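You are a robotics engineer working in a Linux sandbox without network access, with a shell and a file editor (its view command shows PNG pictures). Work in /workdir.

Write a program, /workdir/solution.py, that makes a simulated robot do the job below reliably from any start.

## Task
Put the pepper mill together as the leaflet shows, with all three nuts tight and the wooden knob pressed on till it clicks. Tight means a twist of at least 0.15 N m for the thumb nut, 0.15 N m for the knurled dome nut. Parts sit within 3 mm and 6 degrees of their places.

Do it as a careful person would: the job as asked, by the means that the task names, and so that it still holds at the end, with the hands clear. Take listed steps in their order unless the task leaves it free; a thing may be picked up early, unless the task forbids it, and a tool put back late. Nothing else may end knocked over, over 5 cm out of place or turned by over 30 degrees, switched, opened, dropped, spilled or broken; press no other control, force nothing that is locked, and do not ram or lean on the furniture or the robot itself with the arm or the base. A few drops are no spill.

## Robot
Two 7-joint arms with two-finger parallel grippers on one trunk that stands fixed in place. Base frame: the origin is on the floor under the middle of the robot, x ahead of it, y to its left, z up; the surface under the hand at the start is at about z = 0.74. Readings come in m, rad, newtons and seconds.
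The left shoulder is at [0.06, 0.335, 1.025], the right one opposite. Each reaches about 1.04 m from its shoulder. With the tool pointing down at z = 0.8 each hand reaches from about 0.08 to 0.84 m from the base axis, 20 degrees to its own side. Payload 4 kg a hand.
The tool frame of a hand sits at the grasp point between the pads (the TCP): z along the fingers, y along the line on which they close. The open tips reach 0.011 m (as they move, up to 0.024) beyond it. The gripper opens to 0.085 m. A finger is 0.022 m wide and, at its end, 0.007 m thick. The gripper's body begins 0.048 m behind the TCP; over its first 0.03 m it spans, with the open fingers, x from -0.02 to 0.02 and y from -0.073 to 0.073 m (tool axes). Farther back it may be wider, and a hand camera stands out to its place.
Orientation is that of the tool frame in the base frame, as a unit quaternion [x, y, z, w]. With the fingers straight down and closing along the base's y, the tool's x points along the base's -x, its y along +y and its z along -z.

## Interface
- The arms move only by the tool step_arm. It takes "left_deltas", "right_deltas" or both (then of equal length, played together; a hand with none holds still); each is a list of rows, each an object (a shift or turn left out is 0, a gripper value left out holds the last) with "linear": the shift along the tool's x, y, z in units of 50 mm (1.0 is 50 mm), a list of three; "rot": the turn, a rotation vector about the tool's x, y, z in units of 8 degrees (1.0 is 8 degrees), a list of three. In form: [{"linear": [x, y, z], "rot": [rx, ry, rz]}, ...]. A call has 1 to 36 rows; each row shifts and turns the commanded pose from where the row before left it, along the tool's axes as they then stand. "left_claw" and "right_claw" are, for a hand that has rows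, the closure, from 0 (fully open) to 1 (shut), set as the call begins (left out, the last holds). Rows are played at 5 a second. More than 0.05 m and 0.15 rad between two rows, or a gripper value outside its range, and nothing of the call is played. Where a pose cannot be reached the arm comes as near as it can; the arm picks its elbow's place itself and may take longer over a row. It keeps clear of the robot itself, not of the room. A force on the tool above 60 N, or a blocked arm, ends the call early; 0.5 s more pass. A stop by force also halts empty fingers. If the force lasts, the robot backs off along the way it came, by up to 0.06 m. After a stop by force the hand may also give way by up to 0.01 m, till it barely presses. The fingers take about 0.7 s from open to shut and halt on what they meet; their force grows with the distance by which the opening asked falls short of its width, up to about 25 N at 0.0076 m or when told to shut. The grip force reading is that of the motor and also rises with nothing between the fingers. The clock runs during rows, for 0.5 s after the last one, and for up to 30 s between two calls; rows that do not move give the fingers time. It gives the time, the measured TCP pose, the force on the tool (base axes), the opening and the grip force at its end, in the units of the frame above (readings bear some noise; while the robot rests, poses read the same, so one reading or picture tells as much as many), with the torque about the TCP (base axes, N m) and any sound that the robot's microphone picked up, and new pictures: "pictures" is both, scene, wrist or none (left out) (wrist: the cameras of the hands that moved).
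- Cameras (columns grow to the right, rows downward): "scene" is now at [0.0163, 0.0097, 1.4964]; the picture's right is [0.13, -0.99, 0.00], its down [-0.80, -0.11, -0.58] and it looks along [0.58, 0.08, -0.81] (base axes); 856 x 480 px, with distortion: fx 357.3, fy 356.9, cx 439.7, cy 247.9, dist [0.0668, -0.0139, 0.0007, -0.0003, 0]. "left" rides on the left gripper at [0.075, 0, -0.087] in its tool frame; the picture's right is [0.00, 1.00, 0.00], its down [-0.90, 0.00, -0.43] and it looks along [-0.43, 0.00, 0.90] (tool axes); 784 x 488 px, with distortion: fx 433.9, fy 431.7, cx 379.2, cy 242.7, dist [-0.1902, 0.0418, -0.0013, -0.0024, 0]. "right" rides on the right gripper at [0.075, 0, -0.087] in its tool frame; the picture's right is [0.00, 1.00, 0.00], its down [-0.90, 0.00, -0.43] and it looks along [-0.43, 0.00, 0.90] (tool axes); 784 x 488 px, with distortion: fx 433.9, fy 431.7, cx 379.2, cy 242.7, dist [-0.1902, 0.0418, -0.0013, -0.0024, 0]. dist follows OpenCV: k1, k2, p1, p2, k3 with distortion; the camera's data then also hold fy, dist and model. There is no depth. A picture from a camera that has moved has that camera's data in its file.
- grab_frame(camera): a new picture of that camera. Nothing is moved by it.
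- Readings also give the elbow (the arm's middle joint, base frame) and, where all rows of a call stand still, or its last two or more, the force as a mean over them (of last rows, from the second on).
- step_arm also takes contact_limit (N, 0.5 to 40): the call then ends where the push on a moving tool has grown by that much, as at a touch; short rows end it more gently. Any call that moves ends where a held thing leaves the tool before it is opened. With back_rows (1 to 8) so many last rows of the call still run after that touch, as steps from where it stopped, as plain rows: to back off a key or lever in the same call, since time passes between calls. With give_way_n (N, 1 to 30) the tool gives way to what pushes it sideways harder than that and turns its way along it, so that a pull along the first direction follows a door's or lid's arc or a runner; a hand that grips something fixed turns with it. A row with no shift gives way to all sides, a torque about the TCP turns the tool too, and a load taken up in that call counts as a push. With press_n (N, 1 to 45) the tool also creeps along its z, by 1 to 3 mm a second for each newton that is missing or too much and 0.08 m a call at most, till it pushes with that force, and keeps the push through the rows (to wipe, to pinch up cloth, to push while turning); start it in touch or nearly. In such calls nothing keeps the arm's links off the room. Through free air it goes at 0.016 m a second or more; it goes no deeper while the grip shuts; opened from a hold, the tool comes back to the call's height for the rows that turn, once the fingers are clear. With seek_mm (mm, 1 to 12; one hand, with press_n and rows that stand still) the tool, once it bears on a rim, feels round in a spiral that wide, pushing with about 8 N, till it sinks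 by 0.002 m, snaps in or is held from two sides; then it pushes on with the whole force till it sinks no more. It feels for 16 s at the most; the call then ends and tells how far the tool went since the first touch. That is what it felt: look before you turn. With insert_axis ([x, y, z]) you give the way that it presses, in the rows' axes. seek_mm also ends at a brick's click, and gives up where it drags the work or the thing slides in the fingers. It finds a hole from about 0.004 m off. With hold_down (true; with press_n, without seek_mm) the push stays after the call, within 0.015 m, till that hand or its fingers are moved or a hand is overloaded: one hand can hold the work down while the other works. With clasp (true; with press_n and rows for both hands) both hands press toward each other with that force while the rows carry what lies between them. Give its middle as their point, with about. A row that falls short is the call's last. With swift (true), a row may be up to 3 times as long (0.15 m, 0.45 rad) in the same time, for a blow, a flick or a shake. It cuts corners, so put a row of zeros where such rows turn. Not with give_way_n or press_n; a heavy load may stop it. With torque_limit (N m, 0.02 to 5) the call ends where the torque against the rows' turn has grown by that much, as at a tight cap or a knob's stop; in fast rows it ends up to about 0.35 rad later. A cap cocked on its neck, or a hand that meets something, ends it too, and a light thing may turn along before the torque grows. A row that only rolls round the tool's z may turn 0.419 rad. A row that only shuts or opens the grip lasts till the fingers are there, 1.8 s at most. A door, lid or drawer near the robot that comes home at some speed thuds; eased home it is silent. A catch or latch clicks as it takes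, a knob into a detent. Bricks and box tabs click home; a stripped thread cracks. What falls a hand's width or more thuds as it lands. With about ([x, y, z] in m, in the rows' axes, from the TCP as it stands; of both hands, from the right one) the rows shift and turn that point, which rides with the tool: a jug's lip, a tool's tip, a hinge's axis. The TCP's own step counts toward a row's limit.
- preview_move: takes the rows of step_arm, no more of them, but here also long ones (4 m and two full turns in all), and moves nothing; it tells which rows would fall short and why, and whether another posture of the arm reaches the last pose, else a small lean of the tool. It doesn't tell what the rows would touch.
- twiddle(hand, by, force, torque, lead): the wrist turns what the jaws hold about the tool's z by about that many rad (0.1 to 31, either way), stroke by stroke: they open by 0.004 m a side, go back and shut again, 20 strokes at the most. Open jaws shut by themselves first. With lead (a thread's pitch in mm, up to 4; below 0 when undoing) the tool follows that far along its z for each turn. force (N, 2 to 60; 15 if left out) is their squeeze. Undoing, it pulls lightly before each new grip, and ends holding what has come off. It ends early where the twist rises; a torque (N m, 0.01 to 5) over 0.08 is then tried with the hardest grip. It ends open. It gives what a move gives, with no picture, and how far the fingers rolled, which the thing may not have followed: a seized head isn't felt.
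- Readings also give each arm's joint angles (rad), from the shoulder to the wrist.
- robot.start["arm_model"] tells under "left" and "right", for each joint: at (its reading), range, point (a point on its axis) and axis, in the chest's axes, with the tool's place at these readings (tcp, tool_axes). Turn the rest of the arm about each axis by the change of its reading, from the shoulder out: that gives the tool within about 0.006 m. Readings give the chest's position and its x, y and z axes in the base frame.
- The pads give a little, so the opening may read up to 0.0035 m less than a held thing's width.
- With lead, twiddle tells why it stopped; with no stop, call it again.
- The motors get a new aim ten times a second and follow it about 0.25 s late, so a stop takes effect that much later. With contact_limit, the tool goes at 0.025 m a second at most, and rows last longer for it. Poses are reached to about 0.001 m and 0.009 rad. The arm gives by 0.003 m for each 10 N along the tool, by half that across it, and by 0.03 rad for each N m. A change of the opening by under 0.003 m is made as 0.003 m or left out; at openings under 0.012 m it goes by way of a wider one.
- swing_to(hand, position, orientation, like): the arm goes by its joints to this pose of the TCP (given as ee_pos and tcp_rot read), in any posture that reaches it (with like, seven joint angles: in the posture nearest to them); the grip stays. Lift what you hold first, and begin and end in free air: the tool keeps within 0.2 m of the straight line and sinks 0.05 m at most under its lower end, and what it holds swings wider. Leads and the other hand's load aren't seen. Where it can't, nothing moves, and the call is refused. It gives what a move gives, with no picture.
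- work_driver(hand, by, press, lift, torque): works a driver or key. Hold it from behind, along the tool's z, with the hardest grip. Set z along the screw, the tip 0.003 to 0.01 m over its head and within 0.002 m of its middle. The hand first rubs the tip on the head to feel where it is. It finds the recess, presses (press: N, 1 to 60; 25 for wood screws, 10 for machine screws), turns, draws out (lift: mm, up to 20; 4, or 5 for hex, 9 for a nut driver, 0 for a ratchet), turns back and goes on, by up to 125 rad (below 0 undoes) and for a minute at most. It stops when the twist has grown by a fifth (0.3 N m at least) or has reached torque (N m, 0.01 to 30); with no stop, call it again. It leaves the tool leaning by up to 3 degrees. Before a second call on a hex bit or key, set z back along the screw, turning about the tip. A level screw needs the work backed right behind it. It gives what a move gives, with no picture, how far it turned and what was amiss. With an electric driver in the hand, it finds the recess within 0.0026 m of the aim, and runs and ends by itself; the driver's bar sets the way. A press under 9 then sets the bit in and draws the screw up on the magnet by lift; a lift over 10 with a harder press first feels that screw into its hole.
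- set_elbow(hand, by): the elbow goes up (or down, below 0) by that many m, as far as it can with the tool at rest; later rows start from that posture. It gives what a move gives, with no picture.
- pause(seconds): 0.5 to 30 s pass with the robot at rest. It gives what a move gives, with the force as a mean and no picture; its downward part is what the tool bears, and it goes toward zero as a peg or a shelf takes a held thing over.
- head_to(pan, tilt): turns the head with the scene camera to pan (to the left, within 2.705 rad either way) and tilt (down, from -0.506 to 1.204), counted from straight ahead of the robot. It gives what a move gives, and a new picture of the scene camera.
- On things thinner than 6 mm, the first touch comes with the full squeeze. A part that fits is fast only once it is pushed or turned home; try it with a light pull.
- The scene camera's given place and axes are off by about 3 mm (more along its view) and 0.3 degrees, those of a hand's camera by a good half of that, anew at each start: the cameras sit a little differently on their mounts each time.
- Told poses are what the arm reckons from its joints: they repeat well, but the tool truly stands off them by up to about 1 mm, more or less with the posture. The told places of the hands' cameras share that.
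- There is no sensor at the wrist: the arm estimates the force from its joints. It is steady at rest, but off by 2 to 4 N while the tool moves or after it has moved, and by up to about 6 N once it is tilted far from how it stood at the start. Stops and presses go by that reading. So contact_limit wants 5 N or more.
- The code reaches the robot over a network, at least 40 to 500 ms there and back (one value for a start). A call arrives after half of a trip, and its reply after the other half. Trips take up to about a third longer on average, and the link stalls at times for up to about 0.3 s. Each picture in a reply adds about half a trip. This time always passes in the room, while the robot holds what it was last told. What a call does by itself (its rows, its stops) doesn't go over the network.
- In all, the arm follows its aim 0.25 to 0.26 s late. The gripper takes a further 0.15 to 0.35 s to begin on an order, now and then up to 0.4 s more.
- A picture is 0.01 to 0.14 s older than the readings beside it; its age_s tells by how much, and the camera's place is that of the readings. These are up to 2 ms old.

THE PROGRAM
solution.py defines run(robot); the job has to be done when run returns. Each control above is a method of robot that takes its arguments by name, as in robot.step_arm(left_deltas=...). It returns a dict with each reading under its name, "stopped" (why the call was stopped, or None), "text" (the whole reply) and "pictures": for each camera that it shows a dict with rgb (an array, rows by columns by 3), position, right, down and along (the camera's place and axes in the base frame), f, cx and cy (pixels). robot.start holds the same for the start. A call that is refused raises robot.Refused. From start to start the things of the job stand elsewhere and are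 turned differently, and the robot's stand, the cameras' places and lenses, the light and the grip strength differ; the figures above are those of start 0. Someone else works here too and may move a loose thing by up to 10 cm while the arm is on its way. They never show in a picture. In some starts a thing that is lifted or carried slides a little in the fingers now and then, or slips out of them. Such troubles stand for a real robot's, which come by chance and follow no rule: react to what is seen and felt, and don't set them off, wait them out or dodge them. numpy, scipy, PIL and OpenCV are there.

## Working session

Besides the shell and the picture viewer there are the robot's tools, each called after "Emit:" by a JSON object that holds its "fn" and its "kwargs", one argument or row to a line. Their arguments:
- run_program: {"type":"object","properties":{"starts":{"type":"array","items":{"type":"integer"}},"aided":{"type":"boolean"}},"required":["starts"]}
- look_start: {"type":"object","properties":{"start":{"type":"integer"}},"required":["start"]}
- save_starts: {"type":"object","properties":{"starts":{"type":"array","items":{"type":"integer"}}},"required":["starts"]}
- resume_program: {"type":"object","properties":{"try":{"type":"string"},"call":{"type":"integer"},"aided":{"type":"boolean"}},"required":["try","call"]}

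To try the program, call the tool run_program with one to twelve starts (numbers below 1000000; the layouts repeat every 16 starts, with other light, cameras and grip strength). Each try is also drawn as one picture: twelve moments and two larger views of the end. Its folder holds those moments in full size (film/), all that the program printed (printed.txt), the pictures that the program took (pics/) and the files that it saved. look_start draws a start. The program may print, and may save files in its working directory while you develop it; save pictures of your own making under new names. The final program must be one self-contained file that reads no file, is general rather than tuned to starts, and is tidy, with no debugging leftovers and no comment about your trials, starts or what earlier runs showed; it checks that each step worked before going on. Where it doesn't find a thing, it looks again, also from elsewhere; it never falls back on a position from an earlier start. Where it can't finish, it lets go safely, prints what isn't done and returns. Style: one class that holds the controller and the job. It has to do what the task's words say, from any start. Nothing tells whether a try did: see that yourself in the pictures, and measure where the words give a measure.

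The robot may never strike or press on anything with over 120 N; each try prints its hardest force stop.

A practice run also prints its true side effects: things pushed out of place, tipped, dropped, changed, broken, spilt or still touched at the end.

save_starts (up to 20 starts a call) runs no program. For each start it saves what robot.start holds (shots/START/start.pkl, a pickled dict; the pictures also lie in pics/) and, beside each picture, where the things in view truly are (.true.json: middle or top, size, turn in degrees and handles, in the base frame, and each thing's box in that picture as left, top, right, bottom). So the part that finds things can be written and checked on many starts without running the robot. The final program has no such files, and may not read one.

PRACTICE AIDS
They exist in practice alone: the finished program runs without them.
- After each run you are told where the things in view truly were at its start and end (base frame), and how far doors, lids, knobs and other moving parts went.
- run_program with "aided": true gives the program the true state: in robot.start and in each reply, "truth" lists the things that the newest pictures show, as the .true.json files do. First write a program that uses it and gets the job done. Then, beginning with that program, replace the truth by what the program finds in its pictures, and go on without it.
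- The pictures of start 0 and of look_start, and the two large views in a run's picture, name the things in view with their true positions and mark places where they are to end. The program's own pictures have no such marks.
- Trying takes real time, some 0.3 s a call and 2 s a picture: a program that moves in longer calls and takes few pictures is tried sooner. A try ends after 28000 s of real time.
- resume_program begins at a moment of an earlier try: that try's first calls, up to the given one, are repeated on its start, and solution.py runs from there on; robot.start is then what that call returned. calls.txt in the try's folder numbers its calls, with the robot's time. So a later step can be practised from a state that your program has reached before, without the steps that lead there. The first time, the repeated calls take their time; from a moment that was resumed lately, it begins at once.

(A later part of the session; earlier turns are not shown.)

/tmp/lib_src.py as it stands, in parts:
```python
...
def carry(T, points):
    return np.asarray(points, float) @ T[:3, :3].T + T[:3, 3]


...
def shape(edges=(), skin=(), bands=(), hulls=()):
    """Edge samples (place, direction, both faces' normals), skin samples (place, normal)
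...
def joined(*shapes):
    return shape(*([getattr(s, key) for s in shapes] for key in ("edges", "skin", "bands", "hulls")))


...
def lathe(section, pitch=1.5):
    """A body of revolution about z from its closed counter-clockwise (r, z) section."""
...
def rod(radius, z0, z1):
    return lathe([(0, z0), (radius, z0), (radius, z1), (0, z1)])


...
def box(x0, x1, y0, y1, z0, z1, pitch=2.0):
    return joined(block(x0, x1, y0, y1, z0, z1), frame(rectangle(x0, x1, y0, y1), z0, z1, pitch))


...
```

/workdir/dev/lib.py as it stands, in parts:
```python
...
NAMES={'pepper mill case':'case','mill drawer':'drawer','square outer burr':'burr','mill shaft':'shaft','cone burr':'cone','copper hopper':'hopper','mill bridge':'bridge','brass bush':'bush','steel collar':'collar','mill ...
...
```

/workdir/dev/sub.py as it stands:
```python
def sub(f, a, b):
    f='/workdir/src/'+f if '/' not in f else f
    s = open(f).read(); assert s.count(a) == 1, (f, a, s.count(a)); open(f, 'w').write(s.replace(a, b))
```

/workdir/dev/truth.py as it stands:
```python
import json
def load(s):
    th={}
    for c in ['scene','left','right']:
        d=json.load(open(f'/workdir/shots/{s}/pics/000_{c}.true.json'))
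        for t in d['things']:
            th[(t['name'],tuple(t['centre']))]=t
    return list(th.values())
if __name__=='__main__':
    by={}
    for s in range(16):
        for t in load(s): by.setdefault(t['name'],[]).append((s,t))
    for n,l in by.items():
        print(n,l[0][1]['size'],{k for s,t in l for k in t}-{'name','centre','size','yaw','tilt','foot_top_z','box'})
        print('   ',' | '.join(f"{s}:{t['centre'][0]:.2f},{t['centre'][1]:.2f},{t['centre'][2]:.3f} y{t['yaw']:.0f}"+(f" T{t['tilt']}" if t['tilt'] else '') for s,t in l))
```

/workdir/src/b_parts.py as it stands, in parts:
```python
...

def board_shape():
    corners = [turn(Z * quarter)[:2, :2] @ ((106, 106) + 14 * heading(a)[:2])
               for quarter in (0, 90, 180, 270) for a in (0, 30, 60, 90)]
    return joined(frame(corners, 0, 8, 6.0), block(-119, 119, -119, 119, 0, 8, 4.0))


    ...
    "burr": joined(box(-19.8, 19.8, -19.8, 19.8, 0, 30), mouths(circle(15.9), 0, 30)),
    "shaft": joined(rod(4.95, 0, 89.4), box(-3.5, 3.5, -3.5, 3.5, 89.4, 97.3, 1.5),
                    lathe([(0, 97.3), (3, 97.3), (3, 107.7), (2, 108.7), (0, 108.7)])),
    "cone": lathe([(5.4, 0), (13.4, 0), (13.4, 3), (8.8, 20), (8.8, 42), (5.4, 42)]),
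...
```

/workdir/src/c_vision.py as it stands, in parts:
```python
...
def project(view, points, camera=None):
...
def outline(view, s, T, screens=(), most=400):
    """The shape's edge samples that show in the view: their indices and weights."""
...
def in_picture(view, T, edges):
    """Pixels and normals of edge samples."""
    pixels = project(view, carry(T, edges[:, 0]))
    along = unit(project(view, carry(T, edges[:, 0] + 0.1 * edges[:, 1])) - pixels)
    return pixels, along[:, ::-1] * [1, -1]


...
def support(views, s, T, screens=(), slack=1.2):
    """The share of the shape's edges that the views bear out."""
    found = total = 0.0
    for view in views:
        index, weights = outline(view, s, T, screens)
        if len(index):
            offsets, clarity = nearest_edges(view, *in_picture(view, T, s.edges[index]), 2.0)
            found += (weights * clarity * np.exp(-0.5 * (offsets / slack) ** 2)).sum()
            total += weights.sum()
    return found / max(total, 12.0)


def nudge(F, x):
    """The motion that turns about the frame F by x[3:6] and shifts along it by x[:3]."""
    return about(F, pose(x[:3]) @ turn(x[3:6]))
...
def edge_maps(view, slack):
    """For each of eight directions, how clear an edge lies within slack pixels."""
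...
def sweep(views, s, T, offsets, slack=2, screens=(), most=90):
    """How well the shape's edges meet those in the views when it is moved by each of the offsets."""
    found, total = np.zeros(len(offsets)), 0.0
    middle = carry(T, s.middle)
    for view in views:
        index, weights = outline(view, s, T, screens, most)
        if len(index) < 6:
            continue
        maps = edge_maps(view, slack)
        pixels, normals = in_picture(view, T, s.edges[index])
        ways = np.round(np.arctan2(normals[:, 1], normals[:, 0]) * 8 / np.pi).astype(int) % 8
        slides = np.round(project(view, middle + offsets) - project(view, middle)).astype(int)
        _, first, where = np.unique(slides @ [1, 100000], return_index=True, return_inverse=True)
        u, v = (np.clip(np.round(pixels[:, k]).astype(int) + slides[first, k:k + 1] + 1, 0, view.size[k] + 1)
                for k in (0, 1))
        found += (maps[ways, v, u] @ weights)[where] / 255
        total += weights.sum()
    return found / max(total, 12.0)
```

View /tmp/b.png

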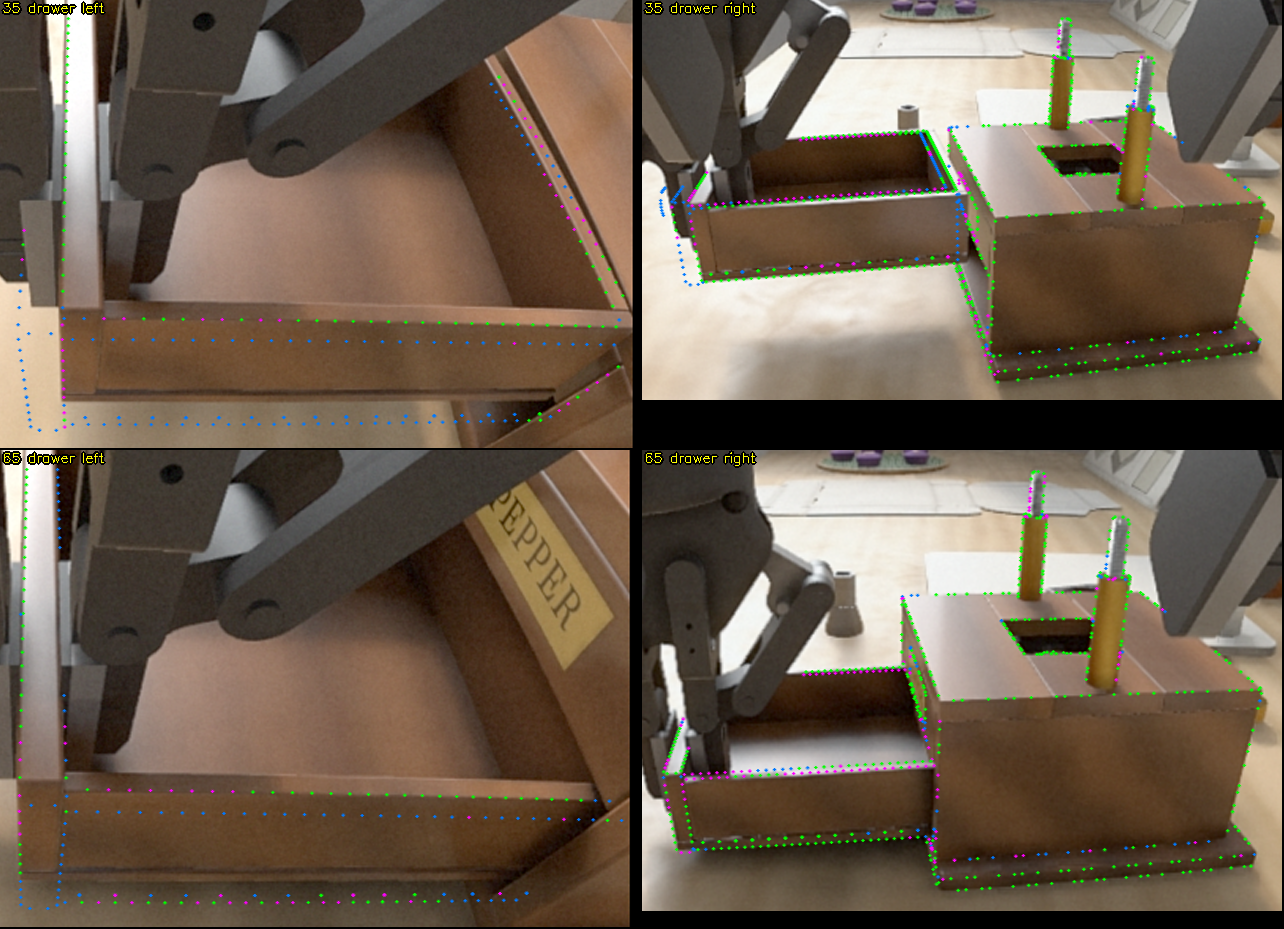

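```bash
cd /workdir; cat > /tmp/e.py <<'EOF'
from sub import sub
sub('c_vision.py','''    middle = carry(T, s.middle)
    for view in views:
        index, weights = outline(view, s, T, screens, most)
        if len(index) < 6:
            continue
        maps = edge_maps(view, slack)
        pixels, normals = in_picture(view, T, s.edges[index])
        ways = np.round(np.arctan2(normals[:, 1], normals[:, 0]) * 8 / np.pi).astype(int) % 8
        slides = np.round(project(view, middle + offsets) - project(view, middle)).astype(int)
        _, first, where = np.unique(slides @ [1, 100000], return_index=True, return_inverse=True)
        u, v = (np.clip(np.round(pixels[:, k]).astype(int) + slides[first, k:k + 1] + 1, 0, view.size[k] + 1)
                for k in (0, 1))
        found += (maps[ways, v, u] @ weights)[where] / 255
        total += weights.sum()
''','''    for view in views:
        index, weights = outline(view, s, T, screens, most)
        if len(index) < 6:
            continue
        normals = in_picture(view, T, s.edges[index])[1]
        ways = np.round(np.arctan2(normals[:, 1], normals[:, 0]) * 8 / np.pi).astype(int) % 8
        pixels = project(view, carry(T, s.edges[index, 0]) + offsets[:, None])
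        u, v = np.moveaxis(np.clip(pixels + 1.5, 0, view.size + 1).astype(int), -1, 0)
        found += edge_maps(view, slack)[ways, v, u] @ weights / 255
        total += weights.sum()
''')
sub('b_parts.py','''def board_shape():''','''def shaft_shape():
    """Its long sides have few edge samples, since only its ends tell how high it stands."""
    stem = rod(4.95, 0, 89.4)
    sides = abs(stem.edges[:, 1, 2]) > 0.5
    edges = stem.edges[~sides | (stem.edges[:, 0, 2] % 4.5 < 1.5)]
    return joined(shape([edges], [stem.skin], [stem.bands]), box(-3.5, 3.5, -3.5, 3.5, 89.4, 97.3, 1.5),
                  lathe([(0, 97.3), (3, 97.3), (3, 107.7), (2, 108.7), (0, 108.7)]))


def board_shape():''')
sub('b_parts.py','''joined(rod(4.95, 0, 89.4), box(-3.5, 3.5, -3.5, 3.5, 89.4, 97.3, 1.5),
                    lathe([(0, 97.3), (3, 97.3), (3, 107.7), (2, 108.7), (0, 108.7)])),''','shaft_shape(),')
EOF
dev/py /tmp/e.py; export OMP_NUM_THREADS=1 OPENBLAS_NUM_THREADS=1; time ONLY=drawer,shaft V=bad dev/py seq.py 012_start{0,1,5,8,12,14} | cut -c1-200
```

```text
1/56 drawer:* case 0.80 [1.4 3.2 0.2] | drawerH 0.66 err[ 0.5 -3.3  0.2] tilt 0.5/1 1.6s
1/59 drawer: case 0.81 [1.5 3.7 0.2] | drawerH 0.67 err[ 0.4 -3.4 -0.4] tilt 0.4/0 1.7s
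1/64 drawer: case 0.79 [1.  3.4 0.4] | drawerH 0.63 err[ 0.2 -4.2 -0. ] tilt 0.7/0 1.6s
0/110 shaft:* case 0.71 [ 0.1 -1.4  0.5] | shaftH 0.67 err[ 2.1  0.2 -3.3] tilt 1.2/0 2.1s
1/77 drawer:* case 0.75 [0.1 2.9 0.1] | drawerH 0.67 err[ 1.6 -3.7  0. ] tilt 0.5/0 1.6s
1/80 drawer: case 0.74 [0.2 3.3 0.2] | drawerH 0.69 err[ 0.9 -3.3 -1.3] tilt 0.6/1 1.6s
1/85 drawer: case 0.73 [0.8 3.3 0. ] | drawerH 0.68 err[-0.  -2.4 -1.9] tilt 1.3/1 1.6s
0/126 shaft: case 0.69 [ 0.  -1.4  0.4] | shaftH 0.61 err[2.  0.8 1.1] tilt 4.1/0 1.5s
5/153 shaft: case 0.70 [ 0.2  0.5 -0. ] | shaftH 0.61 err[-2.1 -0.2  1.6] tilt 2.8/3 1.3s
5/160 shaft: case 0.72 [0.4 0.6 0.2] | shaftH 0.55 err[-2.5  0.4  1.1] tilt 6.1/5 1.2s
12/152 drawer:* case 0.75 [ 1.1 -0.3  0. ] | drawer 0.59 err[-3.2 -1.4 -5.4] tilt 7.6/8 1.1s
12/158 drawer: case 0.73 [1.  0.1 0.1] | drawer 0.70 err[-1.7  0.4  8. ] tilt 7.2/0 0.9s
12/164 drawer: case 0.74 [1.  0.1 0.1] | drawer 0.81 err[0.5 0.4 5.4] tilt 4.5/0 0.9s
14/85 drawer: case 0.76 [ 3.3 -0.3  0.1] | drawer 0.79 err[-1.6  0.4  4. ] tilt 4.4/0 0.8s
drawerH  n 42 mean[ 0.6 -0.6 -0.7 -0.1] rms[1.1 1.4 1.  0.7] max[2.1 4.2 1.9 1.5] sup 0.70/0.53
drawer   n 15 mean[-0.5 -0.1  0.3  1. ] rms[1.3 0.7 3.2 2.5] max[3.2 1.4 8.  7.2] sup 0.68/0.55
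shaftH   n 19 mean[-0.2 -0.1  0.2  0.6] rms[1.5 0.5 1.3 1.2] max[2.5 0.9 3.3 4.1] sup 0.59/0.49
shaft    n  3 mean[-0.7  0.   0.8  0.8] rms[0.8 0.2 0.8 0.8] max[1.1 0.2 0.8 0.9] sup 0.66/0.60
real	1m7.176s
user	2m4.580s
sys	0m2.092s
```

```bash
cd /workdir; cat dev/lg.py dev/rec.py; for r in 1 5 8 12 14; do echo == $r; cat runs/012_start$r/printed.txt | cut -c1-170 | head -30; done
```

```text
import sys,re
run,a,b=sys.argv[1],int(sys.argv[2]),int(sys.argv[3]); on=False
for l in open(f'/workdir/runs/{run}/log.txt'):
    m=re.match(r'(\d+) t=(\S+) w=\d+ (\S+) (\S+) (.*)',l)
    if m:
        n=int(m[1]); on=a<=n<=b
        if on and m[3]!='grab_frame':
            r=m[5]; r=re.sub(r'STOP stopped in row (\d+) \(\w+ hand\): (.{0,34}).*?(heard: .*)?$',r'STOP@\1 \2 \3',r); r=re.sub(r" q67=\[.*?\]",'',r); r=r.replace("'",'').replace('_deltas','').replace('contact_limit','lim')
            print(n,m[2],'<'.join(m[4].split('<')[:3]),r[:170].rstrip())
    elif on and l.startswith('   #'): print(l[3:].rstrip()[:240])


import pickle as _pickle, time as _time, sys as _sys
class _Recorder:
    def __init__(s, robot):
        s._r = robot; s.start = robot.start; s.Refused = robot.Refused; s.n = 0; s.st = dict(robot.start); s.t0 = _time.time()
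        s.log = open('log.txt', 'w'); s._save(robot.start, 'start')
    def _save(s, o, who):
        for c, p in (o.get('pictures') or {}).items():
            q = {k: v for k, v in p.items() if k != 'rgb'}; q['png'] = cv2.imencode('.png', p['rgb'], [16, 3])[1]
            _pickle.dump({'pic': q, 'truth': o.get('truth'), 'who': who, 'st': {k: v for k, v in s.st.items() if k not in ('pictures', 'text', 'truth')}}, open(f'v{s.n:03d}{c[0]}.pkl', 'wb'))
    def __getattr__(s, name):
        def call(**k):
            f = _sys._getframe(1); who = []
            while f and len(who) < 7 and f.f_code.co_name != 'run': who.append(f.f_code.co_name); f = f.f_back
            who = '<'.join(w for w in who if w not in ('play', 'go', 'look', '<lambda>', '<listcomp>', '<genexpr>'))
            s.n += 1
            try: o = getattr(s._r, name)(**k)
            except Exception as e:
                print(s.n, name, who, 'REFUSED', e, file=s.log, flush=True); raise
            s.st.update(o); s._save(o, who)
            args = {a: (len(b) if a.endswith('deltas') else round(b, 3) if isinstance(b, float) else b) for a, b in k.items()}
            hs = [h for h in ('left', 'right') if h + '_deltas' in k or k.get('hand') == h]
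            known = ('ee_pos', 'tcp_rot', 'force', 'moment', 'finger_gap', 'joint angles', 'elbow', 'chest position', 'chest axes', 'head pan, tilt', 'time')
            extra = [l for l in o.get('text', '').split('\n') if not l.split(':')[0].endswith(known) and 'allow a turn' not in l] if name != 'grab_frame' else []
            print(s.n, f"t={s.st['time']} w={_time.time() - s.t0:.0f}", name, who, args, *[f"{h[0]}:{np.round(np.array(s.st[h + '_ee_pos']) * 1000, 1).tolist()} F{s.st[h + '_force']} g{s.st[h + '_finger_gap'] * 1000:.1f}/{s.st[h + '_gripper_force']} q67={s.st[h + '_joint angles'][5:]}" for h in hs], 'STOP ' + str(o['stopped']) if o.get('stopped') else '', *extra, file=s.log, flush=True)
            return o
        return call
== 1
44 TROUBLE drawer the drawer did not go in
65 TROUBLE drawer the drawer did not go in
86 TROUBLE drawer the drawer did not go in
125 TROUBLE drawer the drawer did not go in
146 TROUBLE drawer the drawer did not go in
175 TROUBLE drawer the drawer did not stay on its seat
Not done: drawer, outer burr, shaft, cone burr, hopper, bridge, left thumb nut, right thumb nut, bush, collar, crank, dome nut, knob (the drawer did not stay on its seat)
wall 1001 cpu 119 calls 179 done 0
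== 5
94 TROUBLE outer burr stopped in row 4 (left hand): the held thing left the tool; the commanded pose is now the measured one
169 TROUBLE shaft the shaft did not come down to its seat
270 TROUBLE hopper the hopper did not come down to its seat
273 TROUBLE hopper stopped in row 17 (left hand): the held thing left the tool; the commanded pose is now the measured one
313 TROUBLE hopper no grip on the hopper is within reach
324 TROUBLE hopper no grip on the hopper is within reach
335 TROUBLE hopper no grip on the hopper is within reach
346 TROUBLE hopper no grip on the hopper is within reach
Not done: hopper, bridge, left thumb nut, right thumb nut, bush, collar, crank, dome nut, knob (no grip on the hopper is within reach).
wall 1851 cpu 234 calls 349 done 4
== 8
52 TROUBLE drawer the drawer did not stay on its seat
72 TROUBLE drawer stopped in row 6 (left hand): the held thing left the tool; the commanded pose is now the measured one
124 TROUBLE drawer the drawer was not found
180 TROUBLE drawer the drawer was not found
225 TROUBLE drawer the drawer was not found
270 TROUBLE drawer the drawer was not found
Not done: drawer, outer burr, shaft, cone burr, hopper, bridge, left thumb nut, right thumb nut, bush, collar, crank, dome nut, knob (the drawer was not found).
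wall 1734 cpu 599 calls 275 done 0
== 12
52 TROUBLE drawer the drawer did not stay on its seat
76 TROUBLE drawer the case is no longer where it was
102 TROUBLE drawer the case was not found
129 TROUBLE drawer the case was not found
296 TROUBLE hopper the hopper did not come down to its seat
305 TROUBLE hopper stopped in row 6 (left hand): the held thing left the tool; the commanded pose is now the measured one
345 TROUBLE hopper no grip on the hopper is within reach
356 TROUBLE hopper no grip on the hopper is within reach
367 TROUBLE hopper no grip on the hopper is within reach
378 TROUBLE hopper no grip on the hopper is within reach
Not done: hopper, bridge, left thumb nut, right thumb nut, bush, collar, crank, dome nut, knob (no grip on the hopper is within reach).
wall 1831 cpu 249 calls 381 done 4
== 14
44 TROUBLE drawer the drawer did not go in
155 TROUBLE shaft the shaft caught on its way down
158 TROUBLE shaft stopped in row 12 (left hand): the held thing left the tool; the commanded pose is now the measured one
173 TROUBLE shaft no grip on the shaft is within reach
184 TROUBLE shaft no grip on the shaft is within reach
195 TROUBLE shaft no grip on the shaft is within reach
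206 TROUBLE shaft no grip on the shaft is within reach
Not done: shaft, cone burr, hopper, bridge, left thumb nut, right thumb nut, bush, collar, crank, dome nut, knob (no grip on the shaft is within reach).
wall 1073 cpu 138 calls 209 done 2
```

```bash
cd /workdir; dev/py ht.py 012_start{1,5,8,12,14} | cut -c1-220; python3 dev/lg.py 012_start5 268 300 | cut -c1-210
```

```text
012_start1

 drawer left @29 [-25. -40.  22.]T0 -> 34:[-25. -42.  22.]T1
 drawer left @110 [-27. -40.  23.]T0 -> 115:[-26. -42.  23.]T1
012_start5

 nut right @28 [ 0. -0. 19.]T0 ->
 drawer left @46 [ 23. -44.  18.]T7 -> 51:[ 23. -43.  20.]T2
 burr left @91 [-1. -0. 27.]T0 -> LOST 94
 burr left @114 [-2.  1. 25.]T180 -> 119:[-2.  0. 30.]T179
 shaft left @144 [-1. -0. 33.]T0 -> 149:[-1.  1. 33.]T2 159:[-0.  0. 33.]T5 174:[-0.  0. 33.]T2 181:[-1.  0. 34.]T10 184:[-1.  0. 34.]T0
 cone left @206 [11. -3. 28.]T20 -> 211:[10.  0. 28.]T1 214:[10.  0. 27.]T6 224:[10.  0. 28.]T2
 hopper left @246 [ -0. -34.  44.]T0 -> 251:[  1. -30.  44.]T1 254:[  1. -30.  44.]T6 261:[  2. -30.  43.]T4 265:[  1. -30.  43.]T2 LOST 273
012_start8

 drawer left @29 [-25.  43.  24.]T0 -> 34:[-24.  42.  24.]T1
 drawer left @69 [24. 43. 25.]T8 -> LOST 72
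012_start12

 drawer left @29 [24. 41. 17.]T0 -> 34:[23. 42. 18.]T0
 drawer left @70 [23. 42. 22.]T8 -> 75:[24. 42. 24.]T1 81:[24. 42. 25.]T3 86:[25. 41. 26.]T15 92:[25. 41. 26.]T7 108:[24. 43. 27.]T4 113:[25. 41. 27.]T14 119:[24. 41. 27.]T6 125:[25. 41. 27.]T9
 burr left @175 [-1. -0. 26.]T0 -> 180:[-2. -0. 27.]T1
 shaft left @205 [ 1. -0. 32.]T0 -> 210:[ 1. -0. 33.]T0
 cone left @235 [ 1. -1. 29.]T20 -> 240:[ 1. -1. 29.]T1
 hopper left @275 [ -1. -33.  43.]T11 -> 280:[  1. -28.  44.]T2 290:[  0. -29.  43.]T0 301:[ -0. -29.  43.]T21 LOST 305
012_start14

 drawer left @29 [-22. -42.  15.]T6 -> 34:[-22. -42.  13.]T2 56:[-22. -43.  12.]T0
 burr left @96 [-0. -1. 23.]T0 -> 101:[-0.  0. 22.]T1
 shaft left @126 [ 1. -0. 27.]T0 -> 131:[ 1. -0. 56.]T1 150:[ 3.  0. 55.]T1 LOST 158
# gauge hopper case 0.61 d[-0.1 -0.  -1. ] 0.1 | HELD 0.39 [-15.6  -1.5  78.5] lean[-1.4  6.8] y17.2 d[-0.3 -0.8 -0. ]
270 647.2 fit<assemble<persist {left: 16} l:[539.4, 5.7, 960.3] F[-1.6, 2.3, -2.1] g4.7/33.9
# TROUBLE hopper the hopper did not come down to its seat
# CHECKPOINT trouble 270 cpu 156
271 649.2 clear_hands<persist<build {seconds: 1}
272 652.1 steer<clear_hands<persist {right: 9, lim: 15} r:[634.1, -170.4, 968.5] F[-2.1, -2.6, 1.0] g85.3/0.1
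273 656.5 travel<park<clear_hands {left: 28, right: 28} l:[423.3, 311.7, 1016.1] F[-1.7, 0.2, -2.6] g0.0/29.9 r:[350.5, -500.4, 1039.4] F[0.0, 0.6, 1.2] g85.3/0.1 STOP@17 the held thing left the tool; the
# TROUBLE hopper stopped in row 17 (left hand): the held thing left the tool; the commanded pose is now the measured one
# CHECKPOINT trouble 273 cpu 156
274 658.4 clear_hands<persist<build {seconds: 1}
275 661.0 steer<clear_hands<persist {left: 8, lim: 15} l:[421.5, 313.7, 1056.6] F[-1.4, 0.6, -2.7] g0.0/30.3
276 664.6 travel<park<clear_hands {left: 13} l:[349.9, 499.9, 1040.8] F[-0.9, -0.2, -1.4] g0.0/30.0
277 669.6 travel<study<find_case {left: 14, left_claw: 0.0} l:[593.1, 93.2, 1016.7] F[-1.6, 0.6, -0.7] g85.3/0.0
279 677.6 travel<study<find_case {left: 31, left_claw: 0.0} l:[521.8, -30.6, 1016.3] F[-0.4, 0.4, -1.0] g85.3/0.1
# find case 0.38 [3.2 1.8 0.9]
281 683.3 travel<study<inspect {left: 12, left_claw: 0.0} l:[402.7, 306.7, 878.8] F[-0.9, -0.1, -2.6] g85.3/0.1
283 688.5 travel<study<inspect {left: 17, left_claw: 0.0} l:[421.0, 336.1, 878.5] F[-0.3, 0.1, -0.5] g85.3/0.0
# match hopper 0.00 [398.8 329.  772. ] T26 y41 | 0.24 [525.4 198.7 775.8] T75 y93 | 0.03 [498.1 240.2 774.3] T75 y6 |
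285 694.5 travel<study<inspect {left: 7, left_claw: 0.0} l:[463.6, 382.5, 993.3] F[-1.3, 0.4, -1.7] g85.3/0.0
287 699.7 travel<study<inspect {left: 17, left_claw: 0.0} l:[441.0, 255.6, 993.2] F[-0.3, 0.4, -1.6] g85.3/0.1
# match hopper 0.00 [398.3 328.2 771.7] T26 y41 | 0.04 [493.8 235.3 778.4] T74 y-12 | 0.00 [453.  206.5 760.2] T0 y0 |
289 711.1 travel<overview<survey {left: 36, left_claw: 0.0, right: 36, right_claw: 0.0} l:[353.8, 213.2, 1000.9] F[-0.2, 0.9, -2.5] g85.3/0.0 r:[355.7, -295.9, 1000.3] F[0.0, -0.7, -1.2] g85.3/0.1
290 712.3 travel<overview<survey {left: 1, left_claw: 0.0, right: 1, right_claw: 0.0} l:[353.8, 213.2, 1000.9] F[-0.3, 0.9, -2.5] g85.3/0.0 r:[355.7, -296.0, 1000.3] F[0.2, -0.8, -1.2] g85.3/0.0
293 717.1 travel<overview<survey {left: 11, left_claw: 0.0, right: 11, right_claw: 0.0} l:[360.4, 444.5, 1001.0] F[-0.4, -1.0, -2.7] g85.3/0.0 r:[353.6, -64.5, 999.6] F[-1.9, -0.1, -0.6] g85.3/0.1
296 721.3 travel<overview<survey {left: 8, left_claw: 0.0, right: 8, right_claw: 0.0} l:[535.2, 418.2, 996.2] F[-0.3, -0.5, -1.6] g85.3/0.0 r:[518.4, -56.7, 995.4] F[-1.1, 0.3, -0.1] g85.3/0.1
299 725.6 travel<overview<survey {left: 9, left_claw: 0.0, right: 9, right_claw: 0.0} l:[520.6, 197.2, 996.0] F[-1.2, -0.3, -0.8] g85.3/0.1 r:[524.7, -276.1, 995.9] F[0.0, 0.1, 0.1] g85.3/0.0
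```

```bash
cd /workdir; python3 dev/lg.py 012_start5 300 313 | grep '#' | cut -c1-210; python3 dev/lg.py 012_start12 303 345 | grep -E '#|STOP' | cut -c1-210;  python3 dev/lg.py 012_start14 156 173 | grep -E '#|STOP' | cut -c1-210; python3 dev/lg.py 012_start5 91 114 | grep -E '#|STOP' | cut -c1-210; ls runs/012_start5/ck* runs/012_start12/ck* runs/012_start14/ck*| tr '\n' ' '
```

```text
# survey case 0.36 [581.9  21.2 740.3] -80.19
# survey bush 0.76 [ 582.3 -278.6  755.4] T0 y-0
# survey bridge 0.74 [ 737.7 -247.6  758.9] T0 y90
# survey nut 0.66 [479.1 121.2 748.2] T0 y-0
# survey collar 0.64 [ 625.1 -249.2  751.9] T0 y0
# survey crank 0.63 [ 685.5 -242.   768.9] T0 y-90
# survey nut 0.58 [717.2  -1.6 746.9] T0 y-0
# survey knob 0.56 [ 594.5 -103.3  759.3] T0 y0
# survey hopper 0.55 [519.9 186.5 760.8] T180 y180
# survey dome 0.37 [ 648.  -101.7  742.3] T177 y157
# match hopper 0.56 [520.2 186.6 759. ] T180 y180 | 0.54 [521.2 184.5 759.2] T180 y180 | 0.04 [589.9 170.5 758.6] T0 y0 |
# plan hopper None 20.00
# plan hopper None 20.00
# TROUBLE hopper no grip on the hopper is within reach
# CHECKPOINT trouble 313 cpu 217
# find case 0.37 [-2.  -1.1 -3. ]
305 619.6 travel<bring<fit {left: 29} l:[369.2, 434.0, 1029.3] F[0.6, 0.3, -1.2] g0.0/35.1 STOP@6 the held thing left the tool; the  heard: thud stopped in row 6 (left hand): the held thing left th
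# TROUBLE hopper stopped in row 6 (left hand): the held thing left the tool; the commanded pose is now the measured one
# CHECKPOINT trouble 305 cpu 172
# find case 0.40 [2.5 1.1 0.1]
# match hopper 0.00 [341.5 435.9 770.6] T29 y83 | 0.00 [209.3 305.4 778.4] T80 y-0 | 0.00 [209.3 305.4 778.4] T80 y-0 |
# match hopper 0.00 [339.3 435.4 771.5] T24 y83 | 0.00 [213.2 306.7 759.4] T0 y0 | 0.00 [213.2 306.7 759.4] T0 y0 |
# survey case 0.41 [527.1  32.5 736.7] -88.50
# survey bridge 0.78 [ 687.4 -299.   754.5] T0 y90
# survey nut 0.76 [ 529.  -351.4  749.9] T0 y-0
# survey bush 0.65 [660.1 -68.4 743.9] T0 y-0
# survey crank 0.64 [ 635. -293.  764.] T0 y-90
# survey hopper 0.60 [789.2 374.2 775.1] T75 y-37
# survey collar 0.57 [ 574.1 -300.3  747.2] T0 y0
# survey knob 0.54 [ 456.  -366.7  747.7] T77 y-179
# survey nut 0.31 [ 635.8 -420.6  756.6] T118 y-92
# survey dome 0.23 [ 672.8 -173.7  751.5] T29 y26
# match hopper 0.47 [788.8 373.5 774.5] T75 y-37 | 0.44 [788.8 373.5 774.5] T75 y-43 | 0.02 [741.2 357.8 768.5] T0 y0 |
# plan hopper None 20.00
# plan hopper None 20.00
# TROUBLE hopper no grip on the hopper is within reach
# CHECKPOINT trouble 345 cpu 232
158 335.0 travel<park<clear_hands {left: 16, right: 16} l:[350.1, 499.7, 1042.0] F[-2.5, -0.5, 1.3] g0.0/19.6 r:[381.9, -406.5, 1022.4] F[0.2, -1.5, 0.2] g85.2/0.1 STOP@12 the held thing left the tool; th
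# TROUBLE shaft stopped in row 12 (left hand): the held thing left the tool; the commanded pose is now the measured one
# CHECKPOINT trouble 158 cpu 113
# find case 0.56 [-0.2  0.  -0.8]
# match shaft 0.01 [349.3 504.3 793.9] T7 y-71 | 0.37 [336.5 558.1 740.7] T90 y102 | 0.34 [335.7 569.5 739.2] T92 y-75 |
# match shaft 0.51 [337.  557.4 740.6] T90 y-74 | 0.33 [335.9 570.2 744.1] T95 y-74 | 0.33 [337.  557.4 740.6] T90 y-75 |
# plan shaft None 20.00
# plan shaft None 20.00
# TROUBLE shaft no grip on the shaft is within reach
# CHECKPOINT trouble 173 cpu 121
# sight burr [-0.8  0.4  0.5] 0.76 0.72
# gripped burr 40.00 [ 1.  -0.  42.1] [-0.   0.  42.1]
94 230.2 travel<bring<fit {left: 34} l:[451.8, 225.8, 942.3] F[-0.2, 0.3, -0.8] g29.6/0.1 STOP@4 the held thing left the tool; the
# TROUBLE outer burr stopped in row 4 (left hand): the held thing left the tool; the commanded pose is now the measured one
# CHECKPOINT trouble 94 cpu 94
# find case 0.46 [3.1 1.6 1.1]
# match burr 0.00 [451.2 224.6 755. ] T0 y50 | 0.32 [514.9 172.1 753.2] T0 y50 |
# match burr 0.32 [514.6 172.4 752.5] T0 y50 | 0.28 [514.8 172.4 752.9] T0 y50 | 0.04 [623.7 214.1 762.8] T0 y-1 |
# plan burr left 0.76 [514.6 172.4 779.6] lean 0 yaw 50 grip [ 0.   0.  42.1] goal [583.3  20.6 840.1] lean 0 yaw -80
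# sight burr [ 0.4 -0.2  0.5] 0.80 0.33 0.31
# sight burr [-1.4  1.1  1.6] 0.76 0.71
runs/012_start12/ck_000.pkl runs/012_start12/ck_052.pkl runs/012_start12/ck_076.pkl runs/012_start12/ck_102.pkl runs/012_start12/ck_129.pkl runs/012_start12/ck_165.pkl runs/012_start12/ck_195.pkl runs/012_start12/ck_225.pkl runs/012_start12/ck_265.pkl runs/012_start12/ck_296.pkl runs/012_start12/ck_305.pkl runs/012_start12/ck_345.pkl runs/012_start12/ck_356.pkl runs/012_start12/ck_367.pkl runs/012_start12/ck_378.pkl runs/012_start12/ck_zzz.pkl runs/012_start14/ck_000.pkl runs/012_start14/ck_044.pkl runs/012_start14/ck_086.pkl runs/012_start14/ck_116.pkl runs/012_start14/ck_155.pkl runs/012_start14/ck_158.pkl runs/012_start14/ck_173.pkl runs/012_start14/ck_184.pkl runs/012_start14/ck_195.pkl runs/012_start14/ck_206.pkl runs/012_start14/ck_zzz.pkl runs/012_start5/ck_000.pkl runs/012_start5/ck_081.pkl runs/012_start5/ck_094.pkl runs/012_start5/ck_134.pkl runs/012_start5/ck_169.pkl runs/012_start5/ck_196.pkl runs/012_start5/ck_236.pkl runs/012_start5/ck_270.pkl runs/012_start5/ck_273.pkl runs/012_start5/ck_313.pkl runs/012_start5/ck_324.pkl runs/012_start5/ck_335.pkl runs/012_start5/ck_346.pkl runs/012_start5/ck_zzz.pkl 
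```

```bash
cd /workdir; python3 dev/lg.py 012_start0 478 570 | grep -vE 'travel<|lower<pass_ledge|steer<lower<pass' | cut -c1-230
```

```text
# ledge dome nut 158.80 try 0 [  0.4  -0.5 157.7] [ 1.3 -0.9]
# gauge dome nut case 0.68 d[-0.1  0.3  0.5] -0.0 | shaft 0.58 [ 0.   0.  49.8] lean[0.1 1. ] y-1.0 | crank 0.67 [ -0.3  -0.  141.1] lean[-0.4  4.1] y-0.5 | HELD 0.60 [  3.5  -0.9 166.2] lean[-0.4  0.9] y-0.0 d[-2.6 -0.6 -0.6]
# ledge dome nut 158.80 try 1 [  1.8   0.1 156.8] [ 1.8 -0.1]
# ledge dome nut 158.80 try 2 [  3.    0.3 156.5] [ 1.8 -0.1]
# gauge dome nut case 0.68 d[ 0.1 -0.5  0.6] -0.1 | shaft 0.44 [-0.  -0.1 50.4] lean[4.6 0.4] y-1.0 | crank 0.52 [ -1.4   0.9 141.3] lean[-0.4  5.1] y-1.1 | HELD 0.52 [ -3.3   0.2 161.7] lean[-0.7  2.7] y0.5 d[ 3.4 -0.   1. ]
# ledge dome nut 158.80 try 3 [ -0.1  -6.3 155.4] [ 0.8 -8.8]
496 1406.5 steer<lower<fit {left: 2, lim: 6.0} l:[543.0, 91.4, 924.4] F[3.2, 0.2, 0.9] g23.2/24.2 STOP@2 the force on the tool changed by a
497 1408.3 steer<lower<fit {left: 9, lim: 6.0} l:[543.6, 91.2, 924.6] F[2.7, 0.5, 1.4] g23.2/24.6 STOP@5 the force on the tool changed by a
# gauge dome nut case 0.63 d[ 1.3 -3.5  0.8] -0.2 | shaft 0.65 [-0.  -0.1 49.9] lean[ 5.5 -0.3] y-1.0 | crank 0.64 [ -0.3  -1.4 141.3] lean[1.5 4.2] y-1.4 | HELD 0.63 [ -0.1  -2.1 155.2] lean[ 0.8 -0.5] y0.4 d[-0.6 -0.8  0.1]
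500 1412.9 set_fingers<let_go<release {left: 1, left_claw: 0.546} l:[542.5, 91.0, 924.5] F[1.6, 0.1, 1.0] g38.4/0.0
501 1414.5 let_go<release<fit {left: 4} l:[541.5, 91.5, 964.6] F[1.1, 1.0, 0.4] g38.4/0.1
# gauge dome nut case 0.68 d[-0.3 -0.   0.6] -0.0 | crank 0.64 [ -0.2  -1.  141.3] lean[1.4 4. ] y-1.5 | dome nut 0.74 [ -0.4  -1.3 155.3] lean[1.  0.4] y0.1
# gauge dome nut case 0.68 d[0.5 0.  1.1] 0.1 | crank 0.69 [ -0.2  -1.5 141.7] lean[1.2 4.6] y-1.4 | dome nut 0.66 [ -0.5  -1.6 155.7] lean[1. 1.] y0.3
509 1433.8 steer<hold_crank<tighten {right: 7, lim: 8} r:[547.9, -22.0, 907.1] F[-0.9, 0.5, -1.2] g26.5/0.0
510 1435.3 steer<hold_crank<tighten {right: 3, lim: 8} r:[549.6, -8.4, 903.6] F[-0.5, -1.2, -1.3] g26.5/0.0
511 1437.0 set_fingers<hold_crank<tighten {right: 1, right_claw: 1.0} r:[550.0, -8.3, 904.2] F[-0.4, 0.3, -1.1] g6.0/24.3
# pin 6.00 [3.6 1.8 4.4]
512 1438.4 steer<hold_crank<tighten {right: 3, lim: 6.0} r:[553.2, -5.7, 907.9] F[-0.8, 0.2, -2.7] g6.0/24.2
# gauge dome nut case 0.67 d[-0.  -0.1  1. ] -0.0 | crank 0.59 [ -0.3   0.5 140.1] lean[0.4 0.9] y-0.6 | dome nut 0.72 [ -1.7  -0.1 155.3] lean[0.2 0.8] y0.1
515 1443.3 steer<tighten<assemble {left: 3, lim: 8} l:[546.0, 91.5, 935.9] F[1.4, 2.2, 1.9] g38.4/0.0
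516 1444.5 steer<tighten<assemble {left: 2, lim: 8} l:[546.0, 91.8, 929.1] F[2.6, 2.1, 0.8] g38.4/0.0
517 1445.8 steer<tighten<assemble {left: 2, lim: 8} l:[545.1, 91.4, 924.1] F[1.5, 2.3, 0.3] g38.4/0.1
518 1510.9 tighten<assemble<persist {hand: left, by: 31, force: 15, torque: 0.25, lead: 1.0} l:[546.6, 90.6, 922.1] F[2.8, 0.6, -0.3] g35.1/0.1  fingers rolled: 17.977 strokes: 6
519 1582.0 tighten<assemble<persist {hand: left, by: 31, force: 15, torque: 0.25, lead: 1.0} l:[546.5, 89.9, 920.2] F[2.1, 0.4, -1.1] g35.1/0.0  fingers rolled: 15.882 strokes: 6
520 1622.1 tighten<assemble<persist {hand: left, by: 31, force: 15, torque: 0.25, lead: 1.0} l:[548.6, 90.7, 920.7] F[1.3, 1.2, 0.6] g35.1/0.0 STOP the twist at the wrist rose to the torque asked for finger
521 1633.9 tighten<assemble<persist {hand: left, by: 31, force: 15, torque: 0.25, lead: 1.0} l:[549.4, 90.4, 920.9] F[1.8, 1.9, 0.1] g36.8/0.0 STOP the twist at the wrist rose to the torque asked for finger
522 1635.4 set_fingers<let_go<tighten {left: 1, left_claw: 0.546} l:[549.5, 90.4, 920.9] F[1.8, 2.0, -0.1] g39.6/0.2
523 1636.9 let_go<tighten<assemble {left: 3} l:[548.8, 90.7, 949.2] F[3.2, 1.1, 0.5] g39.6/0.0
# gauge dome nut case 0.72 d[0.9 0.3 0.4] 0.0 | crank 0.57 [ -0.4   0.5 140.2] lean[ 1.  -0.2] y-0.7 | dome nut 0.64 [  0.2   0.4 149.6] lean[-0.5  1. ] y-0.5
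526 1642.2 set_fingers<tighten<assemble {right: 1, right_claw: 0.694} r:[553.2, -6.1, 908.7] F[-1.6, -0.4, -1.6] g26.0/0.1
527 1643.6 tighten<assemble<persist {right: 3} r:[547.1, -49.4, 920.4] F[-2.2, -0.6, -1.2] g26.0/0.1
# CHECKPOINT knob 527 cpu 253
# match knob 0.67 [694.9  59.6 758.7] T0 y0 | 0.61 [695.   59.6 758.6] T0 y0 |
# plan knob left 0.71 [694.9  65.9 782.6] lean 15 yaw -90 grip [-6.3  0.  40.9] goal [554.9  18.3 929.3] lean 15 yaw -83
# sight knob [-0.   0.2 -0.7] 0.56 0.87 0.75
535 1669.8 steer<take<fetch {left: 9, lim: 8} l:[694.7, 66.5, 796.3] F[2.3, 0.0, 1.0] g44.4/0.0
536 1671.3 steer<take<fetch {left: 3, lim: 8} l:[694.8, 67.0, 781.6] F[0.5, 0.4, -0.1] g44.4/0.1
# sight knob [0.  0.7 0.5] 0.78 0.77
538 1673.9 set_fingers<take<fetch {left: 1, left_claw: 1.0} l:[695.1, 66.9, 782.2] F[0.5, 0.6, 0.2] g28.8/24.9
# gripped knob 28.80 [ 4.6 -0.  40.4] [ 4.5  0.  41.2]
539 1675.7 take<fetch<assemble {left: 5} l:[695.3, 67.1, 821.7] F[2.4, 1.3, 0.4] g28.8/25.0
# watch right [240   0  72] 2.32
# gauge knob case 0.63 d[-1.2 -0.2  0.7] 0.0 | crank 0.65 [  0.1   0.8 140.9] lean[-0.2  0.3] y-1.2 | HELD 0.70 [ 77.8  -3.1 179. ] lean[-1.5 -0.6] y0.1 d[ 0.1 -0.7  0.5]
# gauge knob case 0.64 d[-0.1 -0.1  0.6] 0.0 | crank 0.66 [  0.2   0.6 141.4] lean[-0.1  0.7] y-1.1 | HELD 0.63 [ 78.2  -0.2 173.2] lean[0.  0.5] y-1.0 d[ 0.6 -1.  -0.7]
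# ledge knob 165.80 try 0 [ 78.7  -0.3 165.8] [78.5 -0.8]
# gauge knob case 0.65 d[ 0.2 -0.   0.7] 0.0 | crank 0.68 [  0.1   0.3 142.1] lean[-0.3  1.2] y-0.6 | HELD 0.66 [ 79.   -0.5 172.7] lean[0.5 0.9] y-0.7 d[-0.8 -0.6  0.3]
# ledge knob 165.80 try 1 [ 78.4  -0.5 161.2] [78.6 -0.3]
556 1706.0 steer<lower<fit {left: 4, lim: 6.0} l:[556.4, 19.0, 932.7] F[2.5, 0.9, 0.2] g28.8/24.5
557 1708.2 steer<lower<fit {left: 6, lim: 6.0} l:[556.8, 18.9, 931.6] F[2.9, 0.8, 1.8] g28.8/24.9 STOP@6 the force on the tool changed by a
# gauge knob case 0.65 d[-0.2  0.   0.9] -0.1 | crank 0.72 [  0.5   0.2 142.9] lean[-0.2  2.2] y0.4 | HELD 0.59 [ 77.8   1.1 150.2] lean[0.8 1.8] y-0.2 d[ 0.2 -0.6  0.1]
560 1711.8 swing_crank<fit<assemble {left: 1, lim: 10} l:[555.2, 18.7, 931.7] F[1.8, 0.5, 0.7] g28.8/24.9
561 1715.5 press<fit<assemble {left: 18, lim: 12} l:[555.9, 18.5, 931.6] F[0.6, 0.9, 0.3] g28.8/24.6 STOP@14 the force on the tool changed by a
# press 12 [ 72.6   0.2 190.6] None
562 1720.9 press<fit<assemble {left: 23, lim: 20} l:[558.4, 18.1, 926.2] F[0.8, 3.3, 17.1] g29.3/24.7  heard: snap
# press 20 [ 73.3   2.6 185.2] snap
563 1727.3 press<fit<assemble {left: 28, lim: 28} l:[557.4, 16.3, 897.9] F[4.0, -3.1, 9.1] g31.2/20.5
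# press 28 [ 74.9   1.5 156.9] None
564 1734.7 press<fit<assemble {left: 33, lim: 36} l:[558.4, 15.1, 879.5] F[-0.6, 1.0, 25.5] g28.0/17.4
# press 36 [ 76.2   2.3 138.5] None
565 1737.5 set_fingers<let_go<release {left: 1, left_claw: 0.482} l:[557.9, 15.7, 881.6] F[2.8, -0.5, 0.9] g44.4/0.1
566 1739.1 let_go<release<fit {left: 4} l:[555.7, 17.2, 901.8] F[3.4, 1.0, -2.6] g44.4/0.1
# gauge knob case 0.63 d[0.  0.3 0.6] 0.0 | crank 0.40 [  0.9  -0.  143.8] lean[-0.2  3.8] y0.3 | knob 0.34 [75.3  2.6 92. ] lean[1.6 0.9] y-0.9
# TROUBLE knob the knob did not stay on its seat
# CHECKPOINT trouble 568 cpu 269
569 1744.7 clear_hands<persist<build {seconds: 1}
570 1747.3 steer<clear_hands<persist {left: 9, lim: 15} l:[555.4, 17.0, 940.9] F[2.7, 1.3, -1.3] g44.4/0.0
```

```bash
cd /workdir; cat > /tmp/n.py <<'EOF'
import truth as TR, collections
from lib import *
c=collections.defaultdict(list)
for n in range(16):
    for t in TR.load(n):
        if t['name'] not in NAMES: c[t['name']].append((n,*np.round(np.array(t['centre'])*1000).astype(int).tolist(),np.round(np.array(t['size'])*1000).astype(int).tolist()))
for k,v in c.items(): print(k,len(v),v[:3] if 'board' not in k else '')
EOF
dev/py /tmp/n.py | cut -c1-200
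```

```text
ribbed white board 16 
large white board 8 
folded orange t-shirt 6 [(3, 555, -574, 771, [189, 229, 21]), (4, 555, -474, 771, [189, 229, 21]), (5, 605, -524, 771, [189, 229, 21])]
```

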